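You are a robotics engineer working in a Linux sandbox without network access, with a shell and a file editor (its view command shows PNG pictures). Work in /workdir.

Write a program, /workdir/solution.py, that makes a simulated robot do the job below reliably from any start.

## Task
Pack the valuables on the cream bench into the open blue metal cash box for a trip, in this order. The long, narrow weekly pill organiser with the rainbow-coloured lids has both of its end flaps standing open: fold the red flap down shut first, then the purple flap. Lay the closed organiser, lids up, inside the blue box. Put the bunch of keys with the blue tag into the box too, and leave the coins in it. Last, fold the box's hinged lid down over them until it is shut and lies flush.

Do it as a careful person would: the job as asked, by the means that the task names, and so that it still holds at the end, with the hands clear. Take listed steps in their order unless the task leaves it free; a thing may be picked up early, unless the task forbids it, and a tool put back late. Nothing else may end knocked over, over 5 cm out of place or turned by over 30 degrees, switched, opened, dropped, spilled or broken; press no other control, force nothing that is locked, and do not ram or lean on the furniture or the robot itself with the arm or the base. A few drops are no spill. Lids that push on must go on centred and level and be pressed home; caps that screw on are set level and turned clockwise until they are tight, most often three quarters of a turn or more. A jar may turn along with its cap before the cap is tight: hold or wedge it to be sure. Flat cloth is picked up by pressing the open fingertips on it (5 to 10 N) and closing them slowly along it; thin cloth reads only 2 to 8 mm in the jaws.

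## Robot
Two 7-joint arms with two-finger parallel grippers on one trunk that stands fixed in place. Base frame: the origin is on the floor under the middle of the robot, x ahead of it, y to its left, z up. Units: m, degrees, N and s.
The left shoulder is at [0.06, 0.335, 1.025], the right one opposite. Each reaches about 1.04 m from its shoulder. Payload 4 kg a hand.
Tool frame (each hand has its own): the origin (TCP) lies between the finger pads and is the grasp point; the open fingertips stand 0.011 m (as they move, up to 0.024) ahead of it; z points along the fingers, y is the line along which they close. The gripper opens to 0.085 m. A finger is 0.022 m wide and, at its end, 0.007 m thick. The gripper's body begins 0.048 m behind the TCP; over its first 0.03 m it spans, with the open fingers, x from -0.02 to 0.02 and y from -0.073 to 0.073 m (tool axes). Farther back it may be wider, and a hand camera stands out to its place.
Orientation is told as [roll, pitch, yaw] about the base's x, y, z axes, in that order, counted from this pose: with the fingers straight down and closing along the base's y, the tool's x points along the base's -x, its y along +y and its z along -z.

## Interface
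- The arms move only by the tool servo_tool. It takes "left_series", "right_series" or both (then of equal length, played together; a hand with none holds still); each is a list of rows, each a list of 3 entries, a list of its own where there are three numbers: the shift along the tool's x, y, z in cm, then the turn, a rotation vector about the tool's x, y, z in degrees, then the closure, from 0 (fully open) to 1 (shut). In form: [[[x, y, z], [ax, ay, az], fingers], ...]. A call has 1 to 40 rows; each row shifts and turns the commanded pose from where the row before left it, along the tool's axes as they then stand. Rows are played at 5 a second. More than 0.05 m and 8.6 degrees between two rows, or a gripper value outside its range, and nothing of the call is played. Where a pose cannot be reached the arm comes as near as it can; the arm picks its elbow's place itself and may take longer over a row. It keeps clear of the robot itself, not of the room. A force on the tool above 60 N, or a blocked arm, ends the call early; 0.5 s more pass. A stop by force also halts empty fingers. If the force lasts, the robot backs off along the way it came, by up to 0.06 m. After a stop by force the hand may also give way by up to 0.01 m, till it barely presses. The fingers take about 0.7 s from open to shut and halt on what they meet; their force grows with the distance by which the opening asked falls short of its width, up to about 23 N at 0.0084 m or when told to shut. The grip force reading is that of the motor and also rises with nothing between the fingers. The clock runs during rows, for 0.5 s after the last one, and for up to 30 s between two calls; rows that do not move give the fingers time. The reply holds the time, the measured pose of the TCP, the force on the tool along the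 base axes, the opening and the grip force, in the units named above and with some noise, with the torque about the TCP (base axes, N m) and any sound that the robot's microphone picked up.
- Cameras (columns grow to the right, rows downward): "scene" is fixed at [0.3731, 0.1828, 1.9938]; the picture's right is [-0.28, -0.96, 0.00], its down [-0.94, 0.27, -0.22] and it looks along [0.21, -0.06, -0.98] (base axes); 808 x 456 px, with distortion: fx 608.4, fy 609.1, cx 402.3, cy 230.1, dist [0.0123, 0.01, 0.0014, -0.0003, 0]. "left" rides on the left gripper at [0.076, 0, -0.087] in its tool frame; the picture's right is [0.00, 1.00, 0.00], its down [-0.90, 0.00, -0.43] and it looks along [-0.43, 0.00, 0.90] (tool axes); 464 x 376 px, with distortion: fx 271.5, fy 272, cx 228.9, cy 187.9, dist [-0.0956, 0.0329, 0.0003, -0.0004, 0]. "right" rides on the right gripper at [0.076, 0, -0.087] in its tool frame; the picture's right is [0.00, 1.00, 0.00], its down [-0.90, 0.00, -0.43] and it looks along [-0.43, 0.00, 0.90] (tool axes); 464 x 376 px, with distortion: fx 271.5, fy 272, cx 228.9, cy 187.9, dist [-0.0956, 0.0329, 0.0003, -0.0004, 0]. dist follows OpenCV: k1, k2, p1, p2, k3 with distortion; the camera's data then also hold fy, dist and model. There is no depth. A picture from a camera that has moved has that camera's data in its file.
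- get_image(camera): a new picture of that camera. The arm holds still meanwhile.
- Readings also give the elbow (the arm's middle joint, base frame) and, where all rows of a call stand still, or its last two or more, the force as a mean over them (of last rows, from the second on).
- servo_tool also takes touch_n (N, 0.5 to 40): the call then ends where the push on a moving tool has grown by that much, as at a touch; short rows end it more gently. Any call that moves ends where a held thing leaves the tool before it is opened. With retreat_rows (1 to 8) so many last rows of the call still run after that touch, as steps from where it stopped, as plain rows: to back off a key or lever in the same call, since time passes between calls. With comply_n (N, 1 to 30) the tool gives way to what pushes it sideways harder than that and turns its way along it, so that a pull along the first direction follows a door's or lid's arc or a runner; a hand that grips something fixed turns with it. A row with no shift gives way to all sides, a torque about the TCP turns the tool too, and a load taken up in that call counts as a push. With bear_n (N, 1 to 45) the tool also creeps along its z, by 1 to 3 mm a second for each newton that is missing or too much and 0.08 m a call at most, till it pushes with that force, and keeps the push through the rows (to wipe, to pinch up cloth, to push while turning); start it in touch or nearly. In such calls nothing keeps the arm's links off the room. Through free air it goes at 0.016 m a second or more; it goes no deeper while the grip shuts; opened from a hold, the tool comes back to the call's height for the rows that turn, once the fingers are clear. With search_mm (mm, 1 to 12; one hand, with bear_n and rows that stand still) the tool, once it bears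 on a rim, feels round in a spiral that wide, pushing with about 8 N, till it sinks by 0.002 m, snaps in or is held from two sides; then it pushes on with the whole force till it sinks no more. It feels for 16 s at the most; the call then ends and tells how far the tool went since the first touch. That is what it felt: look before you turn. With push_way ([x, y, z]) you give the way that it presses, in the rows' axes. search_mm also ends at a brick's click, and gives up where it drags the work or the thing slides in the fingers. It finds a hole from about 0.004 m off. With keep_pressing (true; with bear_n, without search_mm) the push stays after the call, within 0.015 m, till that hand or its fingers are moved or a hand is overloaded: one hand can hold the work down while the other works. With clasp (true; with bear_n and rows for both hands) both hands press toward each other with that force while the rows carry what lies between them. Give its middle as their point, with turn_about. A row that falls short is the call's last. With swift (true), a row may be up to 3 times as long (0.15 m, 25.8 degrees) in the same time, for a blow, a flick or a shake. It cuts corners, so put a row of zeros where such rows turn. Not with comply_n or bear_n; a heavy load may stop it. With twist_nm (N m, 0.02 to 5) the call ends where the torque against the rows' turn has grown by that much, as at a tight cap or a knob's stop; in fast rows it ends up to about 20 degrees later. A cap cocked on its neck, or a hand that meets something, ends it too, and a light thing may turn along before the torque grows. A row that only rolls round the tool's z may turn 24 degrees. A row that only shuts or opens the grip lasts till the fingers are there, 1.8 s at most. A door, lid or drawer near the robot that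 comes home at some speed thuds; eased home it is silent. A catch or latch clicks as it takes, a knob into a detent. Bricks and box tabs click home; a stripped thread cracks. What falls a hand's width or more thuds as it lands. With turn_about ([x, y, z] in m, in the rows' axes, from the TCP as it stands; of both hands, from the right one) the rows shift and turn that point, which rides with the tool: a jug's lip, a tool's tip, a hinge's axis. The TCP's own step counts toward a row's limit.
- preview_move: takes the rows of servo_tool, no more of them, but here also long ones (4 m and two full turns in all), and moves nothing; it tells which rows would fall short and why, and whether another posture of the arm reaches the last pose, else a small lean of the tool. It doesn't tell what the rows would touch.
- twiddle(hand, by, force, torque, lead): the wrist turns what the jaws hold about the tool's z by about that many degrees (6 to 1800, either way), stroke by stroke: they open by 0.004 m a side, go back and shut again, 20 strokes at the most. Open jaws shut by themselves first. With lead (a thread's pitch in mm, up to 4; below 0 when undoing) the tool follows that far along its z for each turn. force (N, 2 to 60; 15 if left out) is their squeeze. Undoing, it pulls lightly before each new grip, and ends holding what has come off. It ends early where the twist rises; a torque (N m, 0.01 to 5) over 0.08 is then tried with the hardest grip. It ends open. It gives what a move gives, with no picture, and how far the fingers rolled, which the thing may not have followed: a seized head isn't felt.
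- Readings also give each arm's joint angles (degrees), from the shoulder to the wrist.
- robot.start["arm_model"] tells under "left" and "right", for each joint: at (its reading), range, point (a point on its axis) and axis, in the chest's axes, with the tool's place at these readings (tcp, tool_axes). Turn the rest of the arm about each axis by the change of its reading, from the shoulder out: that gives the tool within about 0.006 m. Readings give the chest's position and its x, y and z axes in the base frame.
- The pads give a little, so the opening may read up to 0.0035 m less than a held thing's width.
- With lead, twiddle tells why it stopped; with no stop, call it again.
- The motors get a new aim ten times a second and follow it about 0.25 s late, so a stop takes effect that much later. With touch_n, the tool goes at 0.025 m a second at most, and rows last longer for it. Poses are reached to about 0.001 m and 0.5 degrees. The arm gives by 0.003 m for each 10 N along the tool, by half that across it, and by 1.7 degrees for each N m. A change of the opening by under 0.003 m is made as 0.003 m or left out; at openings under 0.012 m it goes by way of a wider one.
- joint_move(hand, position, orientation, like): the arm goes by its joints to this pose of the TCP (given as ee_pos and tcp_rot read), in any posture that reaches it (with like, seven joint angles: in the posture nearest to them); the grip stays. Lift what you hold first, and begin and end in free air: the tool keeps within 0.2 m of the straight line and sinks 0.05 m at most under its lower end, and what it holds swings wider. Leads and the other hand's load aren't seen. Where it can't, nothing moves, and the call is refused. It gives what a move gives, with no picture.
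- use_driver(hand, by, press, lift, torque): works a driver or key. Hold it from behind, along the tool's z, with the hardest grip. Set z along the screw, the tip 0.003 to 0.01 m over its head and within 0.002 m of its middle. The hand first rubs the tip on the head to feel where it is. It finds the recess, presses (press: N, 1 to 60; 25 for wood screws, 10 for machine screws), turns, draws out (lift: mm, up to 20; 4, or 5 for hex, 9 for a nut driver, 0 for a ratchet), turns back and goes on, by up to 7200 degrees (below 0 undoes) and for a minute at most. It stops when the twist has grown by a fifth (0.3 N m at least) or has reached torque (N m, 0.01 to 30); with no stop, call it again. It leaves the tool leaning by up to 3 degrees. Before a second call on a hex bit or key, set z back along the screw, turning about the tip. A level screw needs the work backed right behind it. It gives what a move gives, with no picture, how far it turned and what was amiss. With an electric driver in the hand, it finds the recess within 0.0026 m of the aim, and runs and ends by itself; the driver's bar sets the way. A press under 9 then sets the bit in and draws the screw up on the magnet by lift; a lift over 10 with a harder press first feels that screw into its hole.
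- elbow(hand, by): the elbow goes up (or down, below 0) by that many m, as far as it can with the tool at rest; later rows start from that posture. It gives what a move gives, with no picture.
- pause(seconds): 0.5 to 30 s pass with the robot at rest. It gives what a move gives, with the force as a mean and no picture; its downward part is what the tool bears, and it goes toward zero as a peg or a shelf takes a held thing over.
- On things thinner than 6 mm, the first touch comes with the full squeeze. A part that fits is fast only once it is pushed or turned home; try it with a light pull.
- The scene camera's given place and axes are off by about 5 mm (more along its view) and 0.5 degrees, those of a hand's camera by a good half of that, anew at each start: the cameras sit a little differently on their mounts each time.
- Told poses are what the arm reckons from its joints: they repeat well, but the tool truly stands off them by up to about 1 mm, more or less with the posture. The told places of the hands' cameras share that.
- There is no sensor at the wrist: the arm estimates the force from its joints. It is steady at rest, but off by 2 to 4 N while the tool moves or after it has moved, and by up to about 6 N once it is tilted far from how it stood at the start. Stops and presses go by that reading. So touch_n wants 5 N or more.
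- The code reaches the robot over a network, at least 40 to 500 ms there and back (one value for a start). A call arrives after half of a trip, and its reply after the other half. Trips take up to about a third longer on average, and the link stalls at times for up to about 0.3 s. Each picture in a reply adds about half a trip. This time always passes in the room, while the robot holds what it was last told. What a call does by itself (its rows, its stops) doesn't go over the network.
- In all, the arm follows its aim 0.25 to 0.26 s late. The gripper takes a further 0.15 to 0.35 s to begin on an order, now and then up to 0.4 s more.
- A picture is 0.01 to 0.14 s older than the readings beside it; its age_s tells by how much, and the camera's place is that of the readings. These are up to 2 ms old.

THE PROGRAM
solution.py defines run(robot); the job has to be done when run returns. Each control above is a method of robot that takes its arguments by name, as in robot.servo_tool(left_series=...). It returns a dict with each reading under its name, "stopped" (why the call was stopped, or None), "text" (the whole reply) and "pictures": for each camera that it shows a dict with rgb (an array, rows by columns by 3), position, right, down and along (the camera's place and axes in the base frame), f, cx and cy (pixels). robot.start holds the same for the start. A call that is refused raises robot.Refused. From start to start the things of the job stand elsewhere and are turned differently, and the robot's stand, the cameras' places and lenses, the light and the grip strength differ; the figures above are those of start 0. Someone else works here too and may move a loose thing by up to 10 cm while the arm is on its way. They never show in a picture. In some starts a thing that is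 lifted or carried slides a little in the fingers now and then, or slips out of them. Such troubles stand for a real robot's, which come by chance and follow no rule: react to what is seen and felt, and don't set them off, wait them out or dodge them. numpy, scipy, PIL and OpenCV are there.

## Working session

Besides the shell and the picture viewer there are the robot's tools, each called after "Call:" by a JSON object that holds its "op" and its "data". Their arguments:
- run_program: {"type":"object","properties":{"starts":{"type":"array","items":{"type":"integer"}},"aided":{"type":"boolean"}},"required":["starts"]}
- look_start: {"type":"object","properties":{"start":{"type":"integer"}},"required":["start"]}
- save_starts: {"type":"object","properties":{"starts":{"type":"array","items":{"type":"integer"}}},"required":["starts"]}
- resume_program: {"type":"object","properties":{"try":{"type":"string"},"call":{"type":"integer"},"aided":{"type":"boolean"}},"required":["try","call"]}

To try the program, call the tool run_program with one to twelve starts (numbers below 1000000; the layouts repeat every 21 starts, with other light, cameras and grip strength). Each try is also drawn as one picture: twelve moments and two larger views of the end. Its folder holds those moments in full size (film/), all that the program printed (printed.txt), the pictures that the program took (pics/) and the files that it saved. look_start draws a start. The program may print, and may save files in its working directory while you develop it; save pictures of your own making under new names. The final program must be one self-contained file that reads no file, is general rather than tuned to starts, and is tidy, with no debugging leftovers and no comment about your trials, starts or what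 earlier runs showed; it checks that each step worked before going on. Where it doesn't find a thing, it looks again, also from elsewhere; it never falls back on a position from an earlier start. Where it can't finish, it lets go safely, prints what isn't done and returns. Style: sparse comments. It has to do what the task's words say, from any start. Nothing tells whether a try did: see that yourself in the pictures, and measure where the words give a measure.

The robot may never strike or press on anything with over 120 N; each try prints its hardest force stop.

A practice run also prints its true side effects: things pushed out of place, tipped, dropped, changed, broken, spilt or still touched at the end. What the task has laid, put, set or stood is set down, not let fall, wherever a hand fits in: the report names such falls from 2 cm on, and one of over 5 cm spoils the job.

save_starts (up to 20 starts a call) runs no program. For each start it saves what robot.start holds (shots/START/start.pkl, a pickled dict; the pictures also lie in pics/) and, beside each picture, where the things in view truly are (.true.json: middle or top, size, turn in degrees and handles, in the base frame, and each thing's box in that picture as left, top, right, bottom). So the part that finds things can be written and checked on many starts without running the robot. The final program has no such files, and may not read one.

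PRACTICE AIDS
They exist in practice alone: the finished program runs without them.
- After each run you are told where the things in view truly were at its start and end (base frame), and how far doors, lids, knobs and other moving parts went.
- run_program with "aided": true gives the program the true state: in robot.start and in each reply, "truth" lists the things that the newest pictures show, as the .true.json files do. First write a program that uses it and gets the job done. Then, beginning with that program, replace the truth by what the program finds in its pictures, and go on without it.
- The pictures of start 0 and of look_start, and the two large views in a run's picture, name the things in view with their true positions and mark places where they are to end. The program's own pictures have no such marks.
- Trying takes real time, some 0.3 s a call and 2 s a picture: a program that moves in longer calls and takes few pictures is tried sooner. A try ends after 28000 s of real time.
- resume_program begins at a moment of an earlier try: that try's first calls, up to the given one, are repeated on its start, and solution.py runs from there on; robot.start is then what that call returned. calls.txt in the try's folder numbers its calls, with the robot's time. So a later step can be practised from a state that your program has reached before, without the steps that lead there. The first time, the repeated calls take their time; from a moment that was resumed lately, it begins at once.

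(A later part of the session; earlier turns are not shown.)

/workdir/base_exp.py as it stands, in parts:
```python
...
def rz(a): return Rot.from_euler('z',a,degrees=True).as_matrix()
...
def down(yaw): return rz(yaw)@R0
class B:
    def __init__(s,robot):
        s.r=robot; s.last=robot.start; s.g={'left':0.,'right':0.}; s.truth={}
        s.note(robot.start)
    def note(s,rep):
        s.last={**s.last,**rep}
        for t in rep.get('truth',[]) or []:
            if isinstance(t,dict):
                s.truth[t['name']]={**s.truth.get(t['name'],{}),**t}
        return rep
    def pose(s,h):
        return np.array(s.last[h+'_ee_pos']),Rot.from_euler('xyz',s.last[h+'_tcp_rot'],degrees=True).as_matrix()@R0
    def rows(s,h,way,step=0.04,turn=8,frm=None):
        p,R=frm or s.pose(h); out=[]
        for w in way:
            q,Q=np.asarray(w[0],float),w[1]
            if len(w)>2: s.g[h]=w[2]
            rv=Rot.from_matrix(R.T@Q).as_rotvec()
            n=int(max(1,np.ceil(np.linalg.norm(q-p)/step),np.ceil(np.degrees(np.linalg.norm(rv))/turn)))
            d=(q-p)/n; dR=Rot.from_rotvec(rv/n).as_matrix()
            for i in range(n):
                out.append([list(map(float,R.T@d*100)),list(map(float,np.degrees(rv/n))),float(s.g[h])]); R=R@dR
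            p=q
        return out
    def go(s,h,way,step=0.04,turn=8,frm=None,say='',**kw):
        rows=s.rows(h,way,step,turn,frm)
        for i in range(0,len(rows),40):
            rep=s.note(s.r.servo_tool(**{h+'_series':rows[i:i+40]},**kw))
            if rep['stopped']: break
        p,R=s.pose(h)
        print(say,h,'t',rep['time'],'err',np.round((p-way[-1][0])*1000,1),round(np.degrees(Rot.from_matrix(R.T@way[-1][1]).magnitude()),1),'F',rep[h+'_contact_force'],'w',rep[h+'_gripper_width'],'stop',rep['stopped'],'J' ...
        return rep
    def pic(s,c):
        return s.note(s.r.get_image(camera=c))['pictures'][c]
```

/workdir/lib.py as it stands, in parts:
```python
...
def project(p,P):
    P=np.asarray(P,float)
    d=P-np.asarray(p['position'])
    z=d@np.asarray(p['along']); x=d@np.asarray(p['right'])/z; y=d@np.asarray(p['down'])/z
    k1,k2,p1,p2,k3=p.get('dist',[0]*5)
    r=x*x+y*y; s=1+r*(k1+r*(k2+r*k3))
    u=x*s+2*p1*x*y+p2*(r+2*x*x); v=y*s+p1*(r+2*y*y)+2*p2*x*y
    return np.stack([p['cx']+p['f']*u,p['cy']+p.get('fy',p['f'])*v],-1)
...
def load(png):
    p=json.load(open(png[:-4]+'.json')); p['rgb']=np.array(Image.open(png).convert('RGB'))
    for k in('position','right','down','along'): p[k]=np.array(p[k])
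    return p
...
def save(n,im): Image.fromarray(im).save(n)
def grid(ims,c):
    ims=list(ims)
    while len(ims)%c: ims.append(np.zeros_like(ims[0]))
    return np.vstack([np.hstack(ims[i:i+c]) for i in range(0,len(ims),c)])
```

View /workdir/v/a.png

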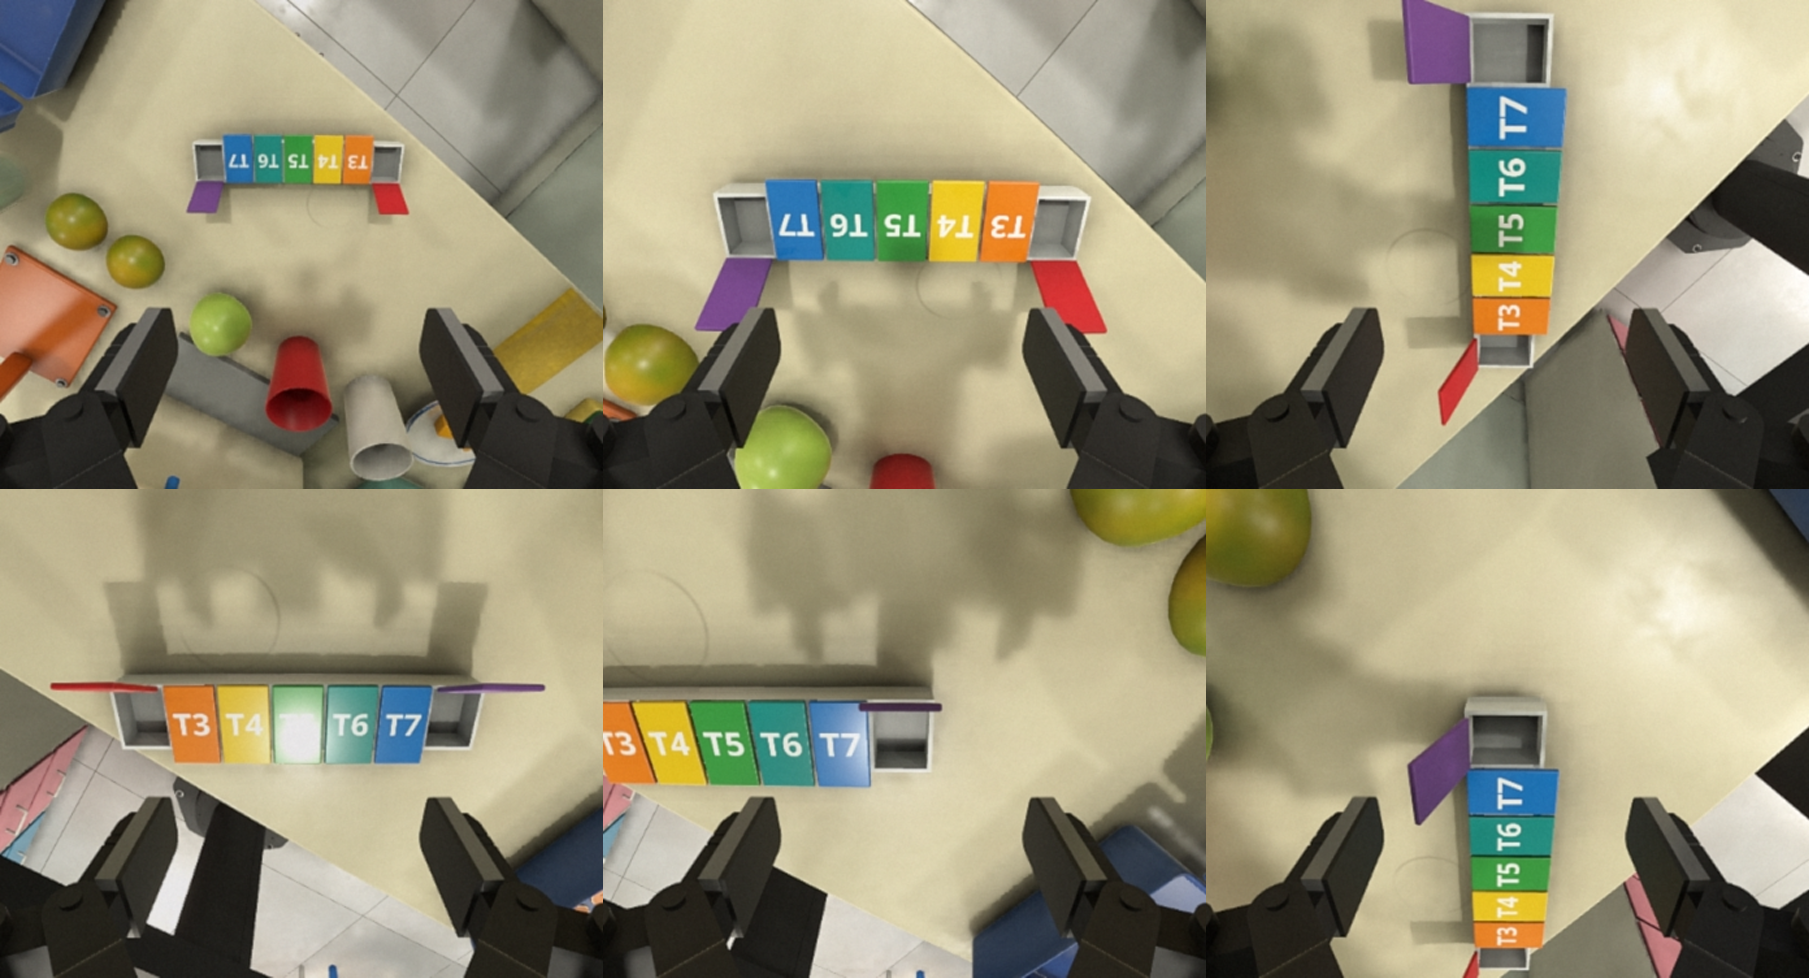

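View /workdir/v/b.png

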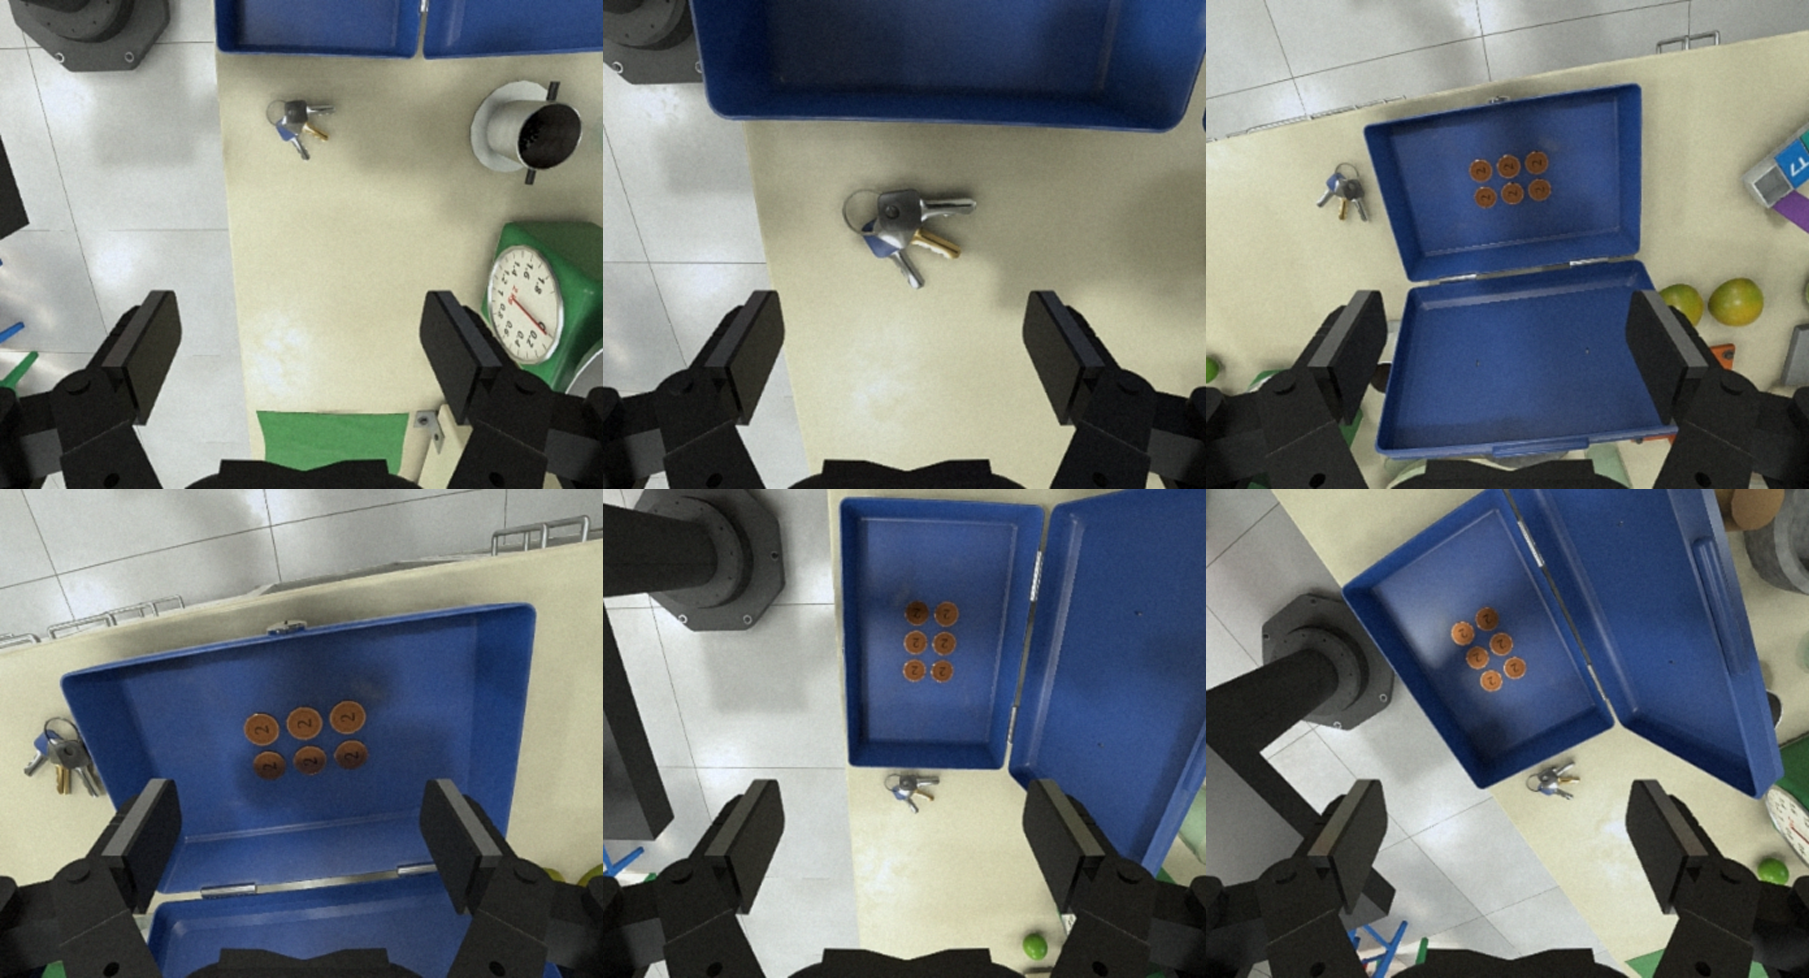

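View /workdir/runs/004_start5/film.png

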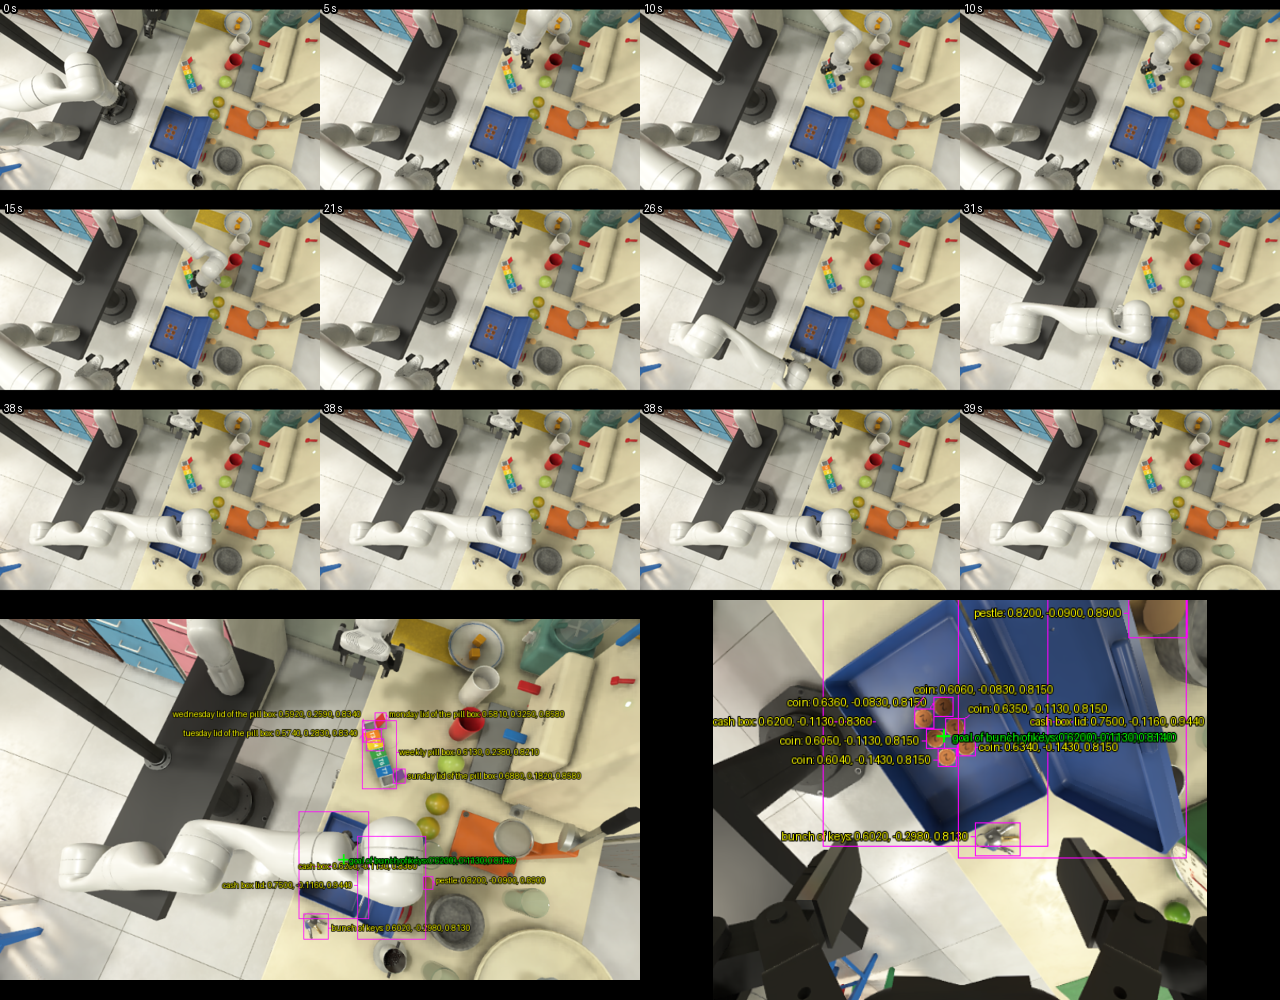

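```bash
cd /workdir; cat base_exp.py > solution.py; cat >> solution.py <<'E'
def run(robot):
    b=B(robot)
    T=b.truth
    def st():
        p=T['weekly pill box']
        print('    org',p['centre'],p['yaw'],p.get('tilt'),[ (n[:3],t['now']) for n,t in T.items() if 'lid of the pill' in n and abs(t['now'])>0.1])
    c=np.array(T['weekly pill box']['centre']); yaw=T['weekly pill box']['yaw']
    c[2]=0.81
    F=rz(yaw)
    b.go('right',[([0.45,-0.35,1.14],down(-30))])
    R=down(yaw+180)
    for g in (0.25,0.5,0.75,1.0):
        b.go('left',[([c[0],c[1],1.0],R,g)])
    for sx in (-0.089,0.089):
        def P(y,z): return c+F@[sx,y,z+0.024]
        b.go('left',[(P(0.06,0.10),R),(P(0.055,0.055),R)],step=0.02); 
        for y,z in [(0.035,0.057),(0.022,0.06),(0.008,0.055),(-0.002,0.045),(-0.008,0.034)]:
            b.go('left',[(P(y,z),R)],step=0.005); b.pic('left'); st()
        r=b.go('left',[(P(-0.008,0.02),R)],step=0.002,touch_n=10); b.pic('left'); st(); print(r['text'][-400:])
        b.go('left',[(P(-0.008,0.1),R)]); b.pic('left'); st()
E
```

```text
(no output)
```

Call:
{"op": "run_program", "data": {"starts": [5], "aided": true}}

```text
start 5: the program ran to its end; ended at 41 s after 35 calls; force stops 0; side effects: none; picture: runs/005_start5/film.png
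truly, at the start (base frame, m): monday lid of the pill box middle [0.581, 0.325, 0.858], turned to 110.0 degrees (shut 0.0, open 110.0); sunday lid of the pill box middle [0.688, 0.182, 0.858], turned to 110.0 degrees (shut 0.0, open 110.0); weekly pill box middle [0.613, 0.238, 0.821], turned -53.0 degrees; cash box top [0.62, -0.113, 0.814], turned -91.0 degrees; bunch of keys middle [0.602, -0.298, 0.813], turned -29.0 degrees; cash box lid middle [0.75, -0.116, 0.944], turned to 105.0 degrees (shut 0.0, open 105.0); tuesday lid of the pill box middle [0.574, 0.283, 0.834], turned to -0.0 degrees (shut 0.0, open 110.0); wednesday lid of the pill box middle [0.592, 0.259, 0.834], turned to -0.0 degrees (shut 0.0, open 110.0); thursday lid of the pill box middle [0.61, 0.235, 0.834], turned to -0.0 degrees (shut 0.0, open 110.0); coin middle [0.605, -0.113, 0.815], turned 179.0 degrees; coin middle [0.606, -0.083, 0.815], turned 179.0 degrees; coin middle [0.604, -0.143, 0.815], turned 179.0 degrees; cash box middle [0.62, -0.113, 0.836], turned -91.0 degrees; friday lid of the pill box middle [0.628, 0.212, 0.834], turned to -0.0 degrees (shut 0.0, open 110.0); saturday lid of the pill box middle [0.645, 0.188, 0.834], turned to -0.0 degrees (shut 0.0, open 110.0); coin middle [0.635, -0.113, 0.815], turned 179.0 degrees
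truly, at the end (base frame, m): monday lid of the pill box middle [0.554, 0.305, 0.834], turned to -0.0 degrees (shut 0.0, open 110.0); sunday lid of the pill box middle [0.661, 0.162, 0.836], turned to 5.2 degrees (shut 0.0, open 110.0); weekly pill box middle [0.611, 0.236, 0.821], turned -53.0 degrees; cash box top [0.62, -0.113, 0.814], turned -91.0 degrees; bunch of keys middle [0.602, -0.298, 0.813], turned -29.0 degrees; cash box lid middle [0.75, -0.116, 0.944], turned to 105.0 degrees (shut 0.0, open 105.0); saturday lid of the pill box middle [0.643, 0.186, 0.834], turned to -0.0 degrees (shut 0.0, open 110.0); friday lid of the pill box middle [0.625, 0.21, 0.834], turned to -0.0 degrees (shut 0.0, open 110.0); thursday lid of the pill box middle [0.608, 0.234, 0.834], turned to -0.0 degrees (shut 0.0, open 110.0); wednesday lid of the pill box middle [0.59, 0.258, 0.834], turned to -0.0 degrees (shut 0.0, open 110.0); tuesday lid of the pill box middle [0.572, 0.281, 0.834], turned to -0.0 degrees (shut 0.0, open 110.0); orange half middle [0.83, 0.155, 0.827], turned -90.0 degrees; orange half middle [0.825, 0.075, 0.827], turned -90.0 degrees; guava middle [0.825, 0.28, 0.845], turned -90.0 degrees; glass middle [0.825, -0.015, 0.863], turned -90.0 degrees; coin middle [0.636, -0.083, 0.815], turned 179.0 degrees
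truly, parts that move: monday lid of the pill box turns from 0 (shut) to 110 (open) degrees: 110 at the start, -0 to 110 on the way, -0 at the end; sunday lid of the pill box turns from 0 (shut) to 110 (open) degrees: 110 at the start, 4.9 to 110 on the way, 5.2 at the end; cash box lid turns from 0 (shut) to 105 (open) degrees: 105 at the start, 105 to 105 on the way, 105 at the end; tuesday lid of the pill box turns from 0 (shut) to 110 (open) degrees: -0 at the start, -0 to -0 on the way, -0 at the end; wednesday lid of the pill box turns from 0 (shut) to 110 (open) degrees: -0 at the start, -0 to -0 on the way, -0 at the end; thursday lid of the pill box turns from 0 (shut) to 110 (open) degrees: -0 at the start, -0 to -0 on the way, -0 at the end; friday lid of the pill box turns from 0 (shut) to 110 (open) degrees: -0 at the start, -0 to -0 on the way, -0 at the end; saturday lid of the pill box turns from 0 (shut) to 110 (open) degrees: -0 at the start, -0 to -0 on the way, -0 at the end
 -53.0 0 [('sun', 110.0)]
 78.1, -2.6, 92.0, 155.9]
right_elbow: [0.136, -0.3221, 1.439]
left joints allow a turn about the tool's z of: [180.0, -270.0]
chest position: [-0.0, 0.0, 1.0246]
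chest axes: [[1.0, 0.0, 0.0], [0.0, 1.0, 0.0], [0.0, 0.0, 1.0]]
heard: click
stopped in row 7 (left hand): the force on the tool changed by as much as was asked; the commanded pose now lies on the row's line, as far along as the tool got
 left t 25.6 err [-0.5  0.1  0.1] 0.1 F [-0.7, 0.8, 0.2] w 0.0 stop None J [-19.5, 35.9, -37.4, 85.6, 22.9, 66.3, 31.1] []
    org [0.612, 0.237, 0.821] -53.0 0 [('sun', 110.0)]
 left t 29.1 err [-0.6  0.3  0.1] 0.2 F [-0.3, 0.4, 0.9] w 0.0 stop None J [1.6, 60.6, -32.6, 41.8, 28.2, 83.1, 30.2] []
 left t 30.5 err [ 0.4 -0.8 -0.1] 0.5 F [1.2, 2.4, 0.8] w 0.0 stop None J [1.8, 58.4, -32.8, 46.6, 27.9, 80.8, 28.2] []
    org [0.612, 0.237, 0.821] -53.0 0 [('sun', 94.3)]
 left t 32.0 err [-0.6  0.9 -0.1] 0.1 F [1.5, 0.6, 0.5] w 0.0 stop None J [1.8, 56.8, -32.8, 49.8, 27.5, 79.5, 26.2] []
    org [0.611, 0.236, 0.821] -53.0 0 [('sun', 79.8)]
 left t 33.5 err [ 0.3 -0.2 -0.4] 0.4 F [0.9, 0.3, 0.2] w 0.0 stop None J [1.8, 55.7, -33.0, 53.5, 27.2, 76.9, 24.5] []
    org [0.611, 0.236, 0.821] -53.0 0 [('sun', 59.6)]
 left t 35.0 err [-0.5 -0.1  0.5] 0.2 F [0.4, 1.4, 2.0] w 0.0 stop None J [2.3, 55.4, -32.7, 56.0, 27.4, 75.3, 23.0] []
    org [0.611, 0.236, 0.821] -53.0 0 [('sun', 40.0)]
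 left t 36.6 err [ 0.8 -0.1  0.1] 0.3 F [0.8, 1.4, 0.8] w 0.0 stop None J [2.6, 55.4, -32.3, 58.2, 27.7, 73.0, 21.8] []
    org [0.611, 0.236, 0.821] -53.0 0 [('sun', 17.6)]
 left t 39.4 err [-0.1 -0.2  7.2] 0.4 F [0.2, 0.5, 3.1] w 0.0 stop stopped in row 8 (left hand): the force on the tool changed by as much as was asked; the commanded pose now lies on the row's line, as far along as the tool got J [2.2, 55.5, -32.3, 59.4, 27.6, 71.5, 21.8] []
    org [0.611, 0.236, 0.821] -53.0 0 [('sun', 4.9)]
, 10.3, 16.0, 78.1, -2.6, 92.0, 155.9]
right_elbow: [0.136, -0.322, 1.4392]
left joints allow a turn about the tool's z of: [170.0, -230.0]
chest position: [-0.0, 0.0, 1.0246]
chest axes: [[1.0, 0.0, 0.0], [0.0, 1.0, 0.0], [0.0, 0.0, 1.0]]
stopped in row 8 (left hand): the force on the tool changed by as much as was asked; the commanded pose now lies on the row's line, as far along as the tool got
 left t 40.8 err [ 0.2  0.2 -0.8] 0.4 F [0.6, 1.1, -0.6] w 0.0 stop None J [3.5, 52.5, -32.6, 51.2, 25.4, 82.4, 24.4] []
    org [0.611, 0.236, 0.821] -53.0 0 [('sun', 5.2)]
```

```bash
cd /workdir; ls; ls runs; cut -c1-260 runs/005_start5/printed.txt | sed 's/ J \[.*\] \[/ [/' | head -36
```

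```text
base_exp.py
lib.py
pics
runs
shots
solution.py
start0
tab.py
v
003_start5
004_start5
005_start5
 right t 2.8 err [0.2 1.1 0. ] 0.2 F [1.1, 0.2, -0.2] w 0.0851 stop None []
 left t 6.7 err [0.7 0.  0.4] 0.2 F [0.6, 0.3, 0.4] w 0.0643 stop None []
 left t 8.1 err [-0.4 -0.3 -0.1] 0.1 F [0.0, 1.5, -1.2] w 0.0422 stop None []
 left t 9.5 err [-0.1  0.5 -0.5] 0.5 F [0.7, -0.3, 0.7] w 0.0211 stop None []
 left t 11.0 err [0.4 0.1 0.4] 0.2 F [0.2, 0.9, 0.0] w 0.0 stop None []
 left t 13.6 err [-0.9 -0.5 -1.2] 0.2 F [0.5, 0.7, 1.2] w 0.0 stop None []
 left t 15.1 err [0.2 0.2 1.2] 0.4 F [1.4, 0.3, -0.4] w 0.0 stop None []
    org [0.612, 0.238, 0.821] -53.0 0 [('mon', 93.8), ('sun', 110.0)]
 left t 16.6 err [ 0.2  0.2 -0.3] 0.3 F [0.9, 0.9, 0.4] w 0.0 stop None []
    org [0.612, 0.237, 0.821] -53.0 0 [('mon', 79.3), ('sun', 110.0)]
 left t 18.3 err [ 0.5 -0.6  0.7] 0.4 F [0.5, 0.9, -0.2] w 0.0 stop None []
    org [0.612, 0.237, 0.821] -53.0 0 [('mon', 60.8), ('sun', 110.0)]
 left t 19.8 err [-1.3  0.1 -0.9] 0.3 F [1.1, 1.1, 1.5] w 0.0 stop None []
    org [0.612, 0.237, 0.821] -53.0 0 [('mon', 37.2), ('sun', 110.0)]
 left t 21.3 err [ 1.2 -0.1 -0.3] 0.3 F [0.2, 1.0, 1.6] w 0.0 stop None []
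    org [0.612, 0.237, 0.821] -53.0 0 [('mon', 16.5), ('sun', 110.0)]
 left t 24.1 err [0.4 0.  4.9] 0.3 F [0.5, 1.4, 1.4] w 0.0 stop stopped in row 7 (left hand): the force on the tool changed by as much as was asked; the commanded pose now lies on the row's line, as far along as the tool got J [-18.2, 41.3, -34.8, 91.8, 27.4, 
    org [0.612, 0.237, 0.821] -53.0 0 [('sun', 110.0)]
 78.1, -2.6, 92.0, 155.9]
right_elbow: [0.136, -0.3221, 1.439]
left joints allow a turn about the tool's z of: [180.0, -270.0]
chest position: [-0.0, 0.0, 1.0246]
chest axes: [[1.0, 0.0, 0.0], [0.0, 1.0, 0.0], [0.0, 0.0, 1.0]]
heard: click
stopped in row 7 (left hand): the force on the tool changed by as much as was asked; the commanded pose now lies on the row's line, as far along as the tool got
 left t 25.6 err [-0.5  0.1  0.1] 0.1 F [-0.7, 0.8, 0.2] w 0.0 stop None []
    org [0.612, 0.237, 0.821] -53.0 0 [('sun', 110.0)]
 left t 29.1 err [-0.6  0.3  0.1] 0.2 F [-0.3, 0.4, 0.9] w 0.0 stop None []
 left t 30.5 err [ 0.4 -0.8 -0.1] 0.5 F [1.2, 2.4, 0.8] w 0.0 stop None []
    org [0.612, 0.237, 0.821] -53.0 0 [('sun', 94.3)]
 left t 32.0 err [-0.6  0.9 -0.1] 0.1 F [1.5, 0.6, 0.5] w 0.0 stop None []
    org [0.611, 0.236, 0.821] -53.0 0 [('sun', 79.8)]
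 left t 33.5 err [ 0.3 -0.2 -0.4] 0.4 F [0.9, 0.3, 0.2] w 0.0 stop None []
    org [0.611, 0.236, 0.821] -53.0 0 [('sun', 59.6)]
 left t 35.0 err [-0.5 -0.1  0.5] 0.2 F [0.4, 1.4, 2.0] w 0.0 stop None []
    org [0.611, 0.236, 0.821] -53.0 0 [('sun', 40.0)]
```

```bash
cd /workdir; cat >> lib.py <<'E'
def local(p,c,yaw,z,hx,hy,res,ticks=0.01):
    xs=np.arange(-hx,hx,res); ys=np.arange(hy,-hy,-res)
    X,Y=np.meshgrid(xs,ys); a=np.radians(yaw)
    P=np.stack([c[0]+X*np.cos(a)-Y*np.sin(a),c[1]+X*np.sin(a)+Y*np.cos(a),np.full_like(X,z)],-1)
    uv=project(p,P).astype(np.float32)
    im=cv2.remap(p['rgb'],uv[...,0],uv[...,1],cv2.INTER_CUBIC)
    if ticks:
        for i in range(-int(hx/ticks),int(hx/ticks)+1):
            for j in range(-int(hy/ticks),int(hy/ticks)+1):
                cv2.circle(im,(int(round((i*ticks+hx)/res)),int(round((hy-j*ticks)/res))),3 if i==j==0 else 1,(255,0,255),-1)
    return im
E
python3 -c "
from lib import *
d='runs/004_start5/pics/'
a=local(load(d+'023_right.png'),[0.602,-0.298],-29,0.814,0.06,0.05,0.0002)
b=local(load(d+'006_left.png'),[0.613,0.238],-53,0.835,0.12,0.05,0.0002)
save('v/a.png',np.hstack([a,b]))
"
```

```text
(no output)
```

View /workdir/v/a.png

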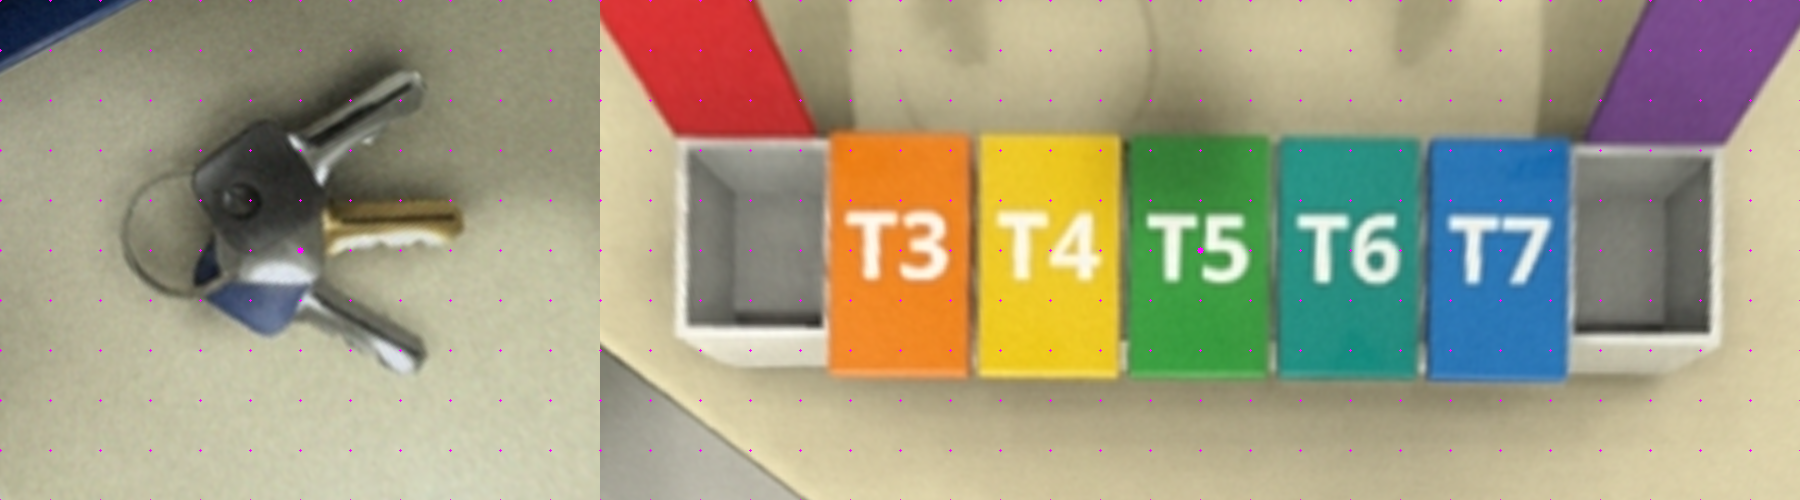

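```bash
cd /workdir; python3 - <<'E'
s=open('base_exp.py').read()
s=s.replace("s.note(robot.start)\n","s.note(robot.start); s.cmd={h:s.pose(h) for h in s.g}\n",1)
s=s.replace("p,R=frm or s.pose(h)","p,R=s.cmd[h]")
i=s.index("        print(say,h"); j=s.index("        return rep\n    def pic")
s=s[:i]+"""        s.cmd[h]=(p,R) if rep['stopped'] or 'comply_n' in kw or 'bear_n' in kw else (np.asarray(way[-1][0],float),way[-1][1])
        if say or rep['stopped'] or 'heard' in rep: print(say,h[0],'e',np.round((p-way[-1][0])*1000,1),'F',rep[h+'_contact_force'],'w',rep[h+'_gripper_width'],rep[h+'_grasp_force'],(rep['stopped'] or '')[:90],rep.get('heard',''))
"""+s[j:]
s+='''
def tip(w): return 0.011+np.sqrt(0.05715**2-(w/2-0.0055)**2)-0.0436
def cl(w): return 1-w/0.085
'''
open('base_exp.py','w').write(s)
E
cat base_exp.py > solution.py; cat >> solution.py <<'E'
def run(robot):
    b=B(robot)
    T=b.truth
    def st(cam='left'):
        b.pic(cam)
        p=T['weekly pill box'];k=T['bunch of keys'];x=T['cash box']
        print('    org',p['centre'],p['yaw'],p.get('tilt'),[ (n[:3],t['now']) for n,t in T.items() if 'lid' in n and abs(t['now'])>0.1],'keys',k['centre'],k['yaw'],k['tilt'],'box',x['top'],x['yaw'])
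    c=np.array(T['weekly pill box']['centre']); yaw=T['weekly pill box']['yaw']
    c[2]=0.81
    F=rz(yaw)
    b.go('right',[([0.45,-0.45,1.14],down(-40))])
    R=down(yaw+180)
    b.go('left',[([c[0],c[1],1.0],R,1.0)])
    for sx in (-0.089,0.089):
        def P(y,z): return c+F@[sx,y,z+0.024]
        b.go('left',[(P(0.06,0.10),R),(P(0.055,0.058),R)],step=0.02); 
        b.go('left',[(P(y,z),R) for y,z in [(0.035,0.06),(0.022,0.062),(0.006,0.057),(-0.006,0.046),(-0.012,0.034)]],step=0.008)
        r=b.go('left',[(P(-0.012,0.018),R)],step=0.002,touch_n=20,say='press'); st()
        b.go('left',[(P(-0.008,0.1),R)])
    st()
    c=np.array(T['weekly pill box']['centre']); yaw=T['weekly pill box']['yaw']; c[2]=0.81; F=rz(yaw); R=down(yaw+180)
    g=c+F@[0,-0.004,0.004+tip(0.048)]
    b.go('left',[(g+[0,0,0.08],R,cl(0.07))]); b.go('left',[(g,R)],step=0.02,say='down')
    b.go('left',[(g,R,1.0)],say='shut');st()
    b.go('left',[(g+[0,0,0.1],R)],step=0.02,say='lift');st()
    bc=np.array(T['cash box']['top']); by=T['cash box']['yaw']; G=rz(by); R=down(by+180)
    d=bc+G@[0,-0.024,0.006+tip(0.048)]
    b.go('left',[(d+[0,0,0.1],R)],step=0.03,say='over');st()
    b.go('left',[(d+[0,0,0.008],R)],step=0.01,say='in');st()
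    b.go('left',[(d-[0,0,0.008],R)],step=0.002,touch_n=5,say='set');st()
    d=b.cmd['left'][0]
    b.go('left',[(d,R,cl(0.06))],say='open');st()
    b.go('left',[(d+[0,0,0.12],R)],step=0.02,say='out');st()
    b.go('left',[([0.5,0.3,1.1],down(90))])
    k=np.array(T['bunch of keys']['centre']); ky=T['bunch of keys']['yaw']; k[2]=0.81; R=down(ky)
    g=k+rz(ky)@[-0.008,0,0]
    b.go('right',[(g+[0,0,0.15],R,cl(0.062))]); st('right')
    b.go('right',[(g+[0,0,0.03],R)],step=0.02,say='down')
    b.go('right',[(g+[0,0,0.01],R)],step=0.002,touch_n=5,say='touch'); print(b.cmd['right'][0][2]-0.81,tip(0.062))
    g=g+[0,0,tip(0.042)+0.001]
    b.go('right',[(g,R)]);b.go('right',[(g,R,1.0)],say='shut');st('right')
    b.go('right',[(g+[0,0,0.1],R)],step=0.02,say='lift');st('right')
    R=down(by+90-15)
    d=bc+G@[0.03,0.032,0.003+tip(0.042)]
    b.go('right',[(d+[0,0,0.1],R)],step=0.03,say='over');st('right')
    b.go('right',[(d,R)],step=0.01,say='in');st('right')
    b.go('right',[(d,R,cl(0.058))],say='open');st('right')
    b.go('right',[(d+[0,0,0.12],R)],step=0.02,say='out');st('right')
    b.go('right',[([0.55,-0.25,1.12],down(-20),1.0)]); st('right')
E
```

```text
(no output)
```

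Call:
{"op": "run_program", "data": {"starts": [5], "aided": true}}

```text
start 5: the program ran to its end; ended at 74 s after 49 calls; force stops 0; side effects: none; picture: runs/006_start5/film.png
truly, at the start (base frame, m): monday lid of the pill box middle [0.581, 0.325, 0.858], turned to 110.0 degrees (shut 0.0, open 110.0); sunday lid of the pill box middle [0.688, 0.182, 0.858], turned to 110.0 degrees (shut 0.0, open 110.0); weekly pill box middle [0.613, 0.238, 0.821], turned -53.0 degrees; cash box top [0.62, -0.113, 0.814], turned -91.0 degrees; bunch of keys middle [0.602, -0.298, 0.813], turned -29.0 degrees; cash box lid middle [0.75, -0.116, 0.944], turned to 105.0 degrees (shut 0.0, open 105.0); tuesday lid of the pill box middle [0.574, 0.283, 0.834], turned to -0.0 degrees (shut 0.0, open 110.0); wednesday lid of the pill box middle [0.592, 0.259, 0.834], turned to -0.0 degrees (shut 0.0, open 110.0); thursday lid of the pill box middle [0.61, 0.235, 0.834], turned to -0.0 degrees (shut 0.0, open 110.0); coin middle [0.605, -0.113, 0.815], turned 179.0 degrees; coin middle [0.606, -0.083, 0.815], turned 179.0 degrees; coin middle [0.604, -0.143, 0.815], turned 179.0 degrees; cash box middle [0.62, -0.113, 0.836], turned -91.0 degrees; friday lid of the pill box middle [0.628, 0.212, 0.834], turned to -0.0 degrees (shut 0.0, open 110.0); saturday lid of the pill box middle [0.645, 0.188, 0.834], turned to -0.0 degrees (shut 0.0, open 110.0); coin middle [0.635, -0.113, 0.815], turned 179.0 degrees
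truly, at the end (base frame, m): monday lid of the pill box middle [0.598, -0.023, 0.84], turned to -0.0 degrees (shut 0.0, open 110.0); sunday lid of the pill box middle [0.595, -0.201, 0.842], turned to 5.1 degrees (shut 0.0, open 110.0); weekly pill box middle [0.601, -0.112, 0.827], turned -91.0 degrees; cash box top [0.62, -0.113, 0.814], turned -91.0 degrees; bunch of keys middle [0.601, -0.294, 0.813], turned -36.0 degrees; cash box lid middle [0.75, -0.116, 0.944], turned to 105.0 degrees (shut 0.0, open 105.0); saturday lid of the pill box middle [0.596, -0.172, 0.84], turned to -0.0 degrees (shut 0.0, open 110.0); friday lid of the pill box middle [0.596, -0.142, 0.84], turned to -0.0 degrees (shut 0.0, open 110.0); thursday lid of the pill box middle [0.597, -0.112, 0.84], turned to -0.0 degrees (shut 0.0, open 110.0); wednesday lid of the pill box middle [0.597, -0.082, 0.84], turned to -0.0 degrees (shut 0.0, open 110.0); coin middle [0.634, -0.147, 0.815], turned 178.0 degrees; cash box middle [0.62, -0.113, 0.836], turned -91.0 degrees; coin middle [0.635, -0.113, 0.815], turned 179.0 degrees; tuesday lid of the pill box middle [0.598, -0.053, 0.84], turned to -0.0 degrees (shut 0.0, open 110.0); coin middle [0.636, -0.083, 0.815], turned 179.0 degrees; pestle middle [0.82, -0.09, 0.89], turned -90.0 degrees
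truly, parts that move: monday lid of the pill box turns from 0 (shut) to 110 (open) degrees: 110 at the start, -0 to 110 on the way, -0 at the end; sunday lid of the pill box turns from 0 (shut) to 110 (open) degrees: 110 at the start, 3.7 to 110 on the way, 5.1 at the end; cash box lid turns from 0 (shut) to 105 (open) degrees: 105 at the start, 105 to 105 on the way, 105 at the end; tuesday lid of the pill box turns from 0 (shut) to 110 (open) degrees: -0 at the start, -0 to -0 on the way, -0 at the end; wednesday lid of the pill box turns from 0 (shut) to 110 (open) degrees: -0 at the start, -0 to -0 on the way, -0 at the end; thursday lid of the pill box turns from 0 (shut) to 110 (open) degrees: -0 at the start, -0 to -0 on the way, -0 at the end; friday lid of the pill box turns from 0 (shut) to 110 (open) degrees: -0 at the start, -0 to -0 on the way, -0 at the end; saturday lid of the pill box turns from 0 (shut) to 110 (open) degrees: -0 at the start, -0 to -0 on the way, -0 at the end
0 0 box [0.62, -0.113, 0.814] -91.0
set l e [ 0.6 -0.   7.7] F [-0.9, 0.6, 2.1] w 0.0477 35.6 stopped in row 7 (left hand): the force on the tool changed by as much as was asked; the c 
    org [0.601, -0.112, 0.827] -91.0 0 [('sun', 5.1), ('cas', 105.0)] keys [0.602, -0.298, 0.813] -29.0 0 box [0.62, -0.113, 0.814] -91.0
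open l e [0. 0. 0.] F [-0.3, 1.1, 1.3] w 0.0595 0.0  
    org [0.601, -0.112, 0.827] -91.0 0 [('sun', 5.1), ('cas', 105.0)] keys [0.602, -0.298, 0.813] -29.0 0 box [0.62, -0.113, 0.814] -91.0
out l e [-0.8  1.1 -0.6] F [0.2, 0.8, 0.9] w 0.0595 0.1  
    org [0.601, -0.112, 0.827] -91.0 0 [('sun', 5.1), ('cas', 105.0)] keys [0.602, -0.298, 0.813] -29.0 0 box [0.62, -0.113, 0.814] -91.0
    org [0.601, -0.112, 0.827] -91.0 0 [('sun', 5.1), ('cas', 105.0)] keys [0.602, -0.298, 0.813] -29.0 0 box [0.62, -0.113, 0.814] -91.0
down r e [-0.4  0.6  0.4] F [1.3, -0.9, -0.3] w 0.0624 0.1  
touch r e [-0.   0.2 16.1] F [0.7, -0.7, 1.2] w 0.0624 0.1 stopped in row 5 (right hand): the force on the tool changed by as much as was asked; the  
0.0260999999999999 0.018545600983857838
shut r e [1.5 0.  7. ] F [2.4, -0.3, 10.5] w 0.0 26.0  
    org [0.601, -0.112, 0.827] -91.0 0 [('sun', 5.1), ('cas', 105.0)] keys [0.603, -0.294, 0.813] -36.0 0 box [0.62, -0.113, 0.814] -91.0
lift r e [ -0.4   0.2 -49.9] F [0.1, -0.3, 0.0] w 0.0 27.3 stopped in row 3 (right hand): the held thing left the tool; the commanded pose is now the 
    org [0.601, -0.112, 0.827] -91.0 0 [('sun', 5.1), ('cas', 105.0)] keys [0.601, -0.294, 0.813] -36.0 0 box [0.62, -0.113, 0.814] -91.0
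over r e [0.2 0.5 0.3] F [1.4, 0.4, -1.0] w 0.0 26.4  
    org [0.601, -0.112, 0.827] -91.0 0 [('sun', 5.1), ('cas', 105.0)] keys [0.601, -0.294, 0.813] -36.0 0 box [0.62, -0.113, 0.814] -91.0
in r e [0.  0.8 0.5] F [1.2, 0.1, 0.2] w 0.0 25.2  
    org [0.601, -0.112, 0.827] -91.0 0 [('sun', 5.1), ('cas', 105.0)] keys [0.601, -0.294, 0.813] -36.0 0 box [0.62, -0.113, 0.814] -91.0
open r e [ 0.  -0.2 -0.1] F [-0.5, 0.6, -0.7] w 0.0579 0.0  
    org [0.601, -0.112, 0.827] -91.0 0 [('sun', 5.1), ('cas', 105.0)] keys [0.601, -0.294, 0.813] -36.0 0 box [0.62, -0.113, 0.814] -91.0
out r e [0.4 0.1 0.8] F [0.0, -0.9, -0.5] w 0.0579 0.2  
    org [0.601, -0.112, 0.827] -91.0 0 [('sun', 5.1), ('cas', 105.0)] keys [0.601, -0.294, 0.813] -36.0 0 box [0.62, -0.113, 0.814] -91.0
    org [0.601, -0.112, 0.827] -91.0 0 [('sun', 5.1), ('cas', 105.0)] keys [0.601, -0.294, 0.813] -36.0 0 box [0.62, -0.113, 0.814] -91.0
```

```bash
cd /workdir; cut -c1-150 runs/006_start5/printed.txt | head -18; python3 -c "
from lib import *
fs=sorted(glob.glob('runs/006_start5/pics/*t.png'))[2:]
print([os.path.basename(f) for f in fs])
fs=[fs[i] for i in (1,3,4,6,9,10,11,12)]
save('v/a.png',grid([load(f)['rgb'] for f in fs],4))
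"
```

```text
press l e [ 1.1 -0.2  6.5] F [-1.3, 0.2, 13.2] w 0.0 26.4  click
    org [0.612, 0.237, 0.821] -53.0 0 [('sun', 110.0), ('cas', 105.0)] keys [0.602, -0.298, 0.813] -29.0 0 box [0.62, -0.113, 0.814] -91.0
press l e [ 0.9 -0.2  8.5] F [-2.8, 2.6, 13.8] w 0.0 25.4  
    org [0.611, 0.236, 0.821] -53.0 0 [('sun', 3.7), ('cas', 105.0)] keys [0.602, -0.298, 0.813] -29.0 0 box [0.62, -0.113, 0.814] -91.0
    org [0.611, 0.236, 0.821] -53.0 0 [('sun', 5.3), ('cas', 105.0)] keys [0.602, -0.298, 0.813] -29.0 0 box [0.62, -0.113, 0.814] -91.0
down l e [ 0.3 -0.5 -0.9] F [-0.1, 0.0, -0.5] w 0.0701 0.1  
shut l e [ 0.3 -0.2 -0.5] F [-0.2, -0.3, -0.3] w 0.0477 35.6  
    org [0.611, 0.236, 0.821] -53.0 0 [('sun', 5.2), ('cas', 105.0)] keys [0.602, -0.298, 0.813] -29.0 0 box [0.62, -0.113, 0.814] -91.0
lift l e [ 0.1 -0.4 -0.2] F [-0.5, 1.3, -0.5] w 0.0477 35.0  
    org [0.611, 0.236, 0.921] -53.0 0 [('sun', 5.2), ('cas', 105.0)] keys [0.602, -0.298, 0.813] -29.0 0 box [0.62, -0.113, 0.814] -91.0
over l e [ 0.8 -0.3 -0.2] F [-0.7, 0.9, 0.0] w 0.0477 35.6  
    org [0.601, -0.113, 0.927] -91.0 0 [('sun', 5.1), ('cas', 105.0)] keys [0.602, -0.298, 0.813] -29.0 0 box [0.62, -0.113, 0.814] -91.0
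in l e [0.9 0.6 0.3] F [0.0, 0.4, -0.2] w 0.0477 35.1  
    org [0.6, -0.112, 0.835] -91.0 0 [('sun', 5.1), ('cas', 105.0)] keys [0.602, -0.298, 0.813] -29.0 0 box [0.62, -0.113, 0.814] -91.0
set l e [ 0.6 -0.   7.7] F [-0.9, 0.6, 2.1] w 0.0477 35.6 stopped in row 7 (left hand): the force on the tool changed by as much as was asked; the c 
    org [0.601, -0.112, 0.827] -91.0 0 [('sun', 5.1), ('cas', 105.0)] keys [0.602, -0.298, 0.813] -29.0 0 box [0.62, -0.113, 0.814] -91.0
open l e [0. 0. 0.] F [-0.3, 1.1, 1.3] w 0.0595 0.0  
    org [0.601, -0.112, 0.827] -91.0 0 [('sun', 5.1), ('cas', 105.0)] keys [0.602, -0.298, 0.813] -29.0 0 box [0.62, -0.113, 0.814] -91.0
['008_left.png', '015_left.png', '017_left.png', '022_left.png', '024_left.png', '027_left.png', '029_left.png', '032_left.png', '034_left.png', '036_left.png', '040_right.png', '046_right.png', '049_right.png', '051_right.png', '054_right.png', '056_right.png', '058_right.png', '061_right.png']
```

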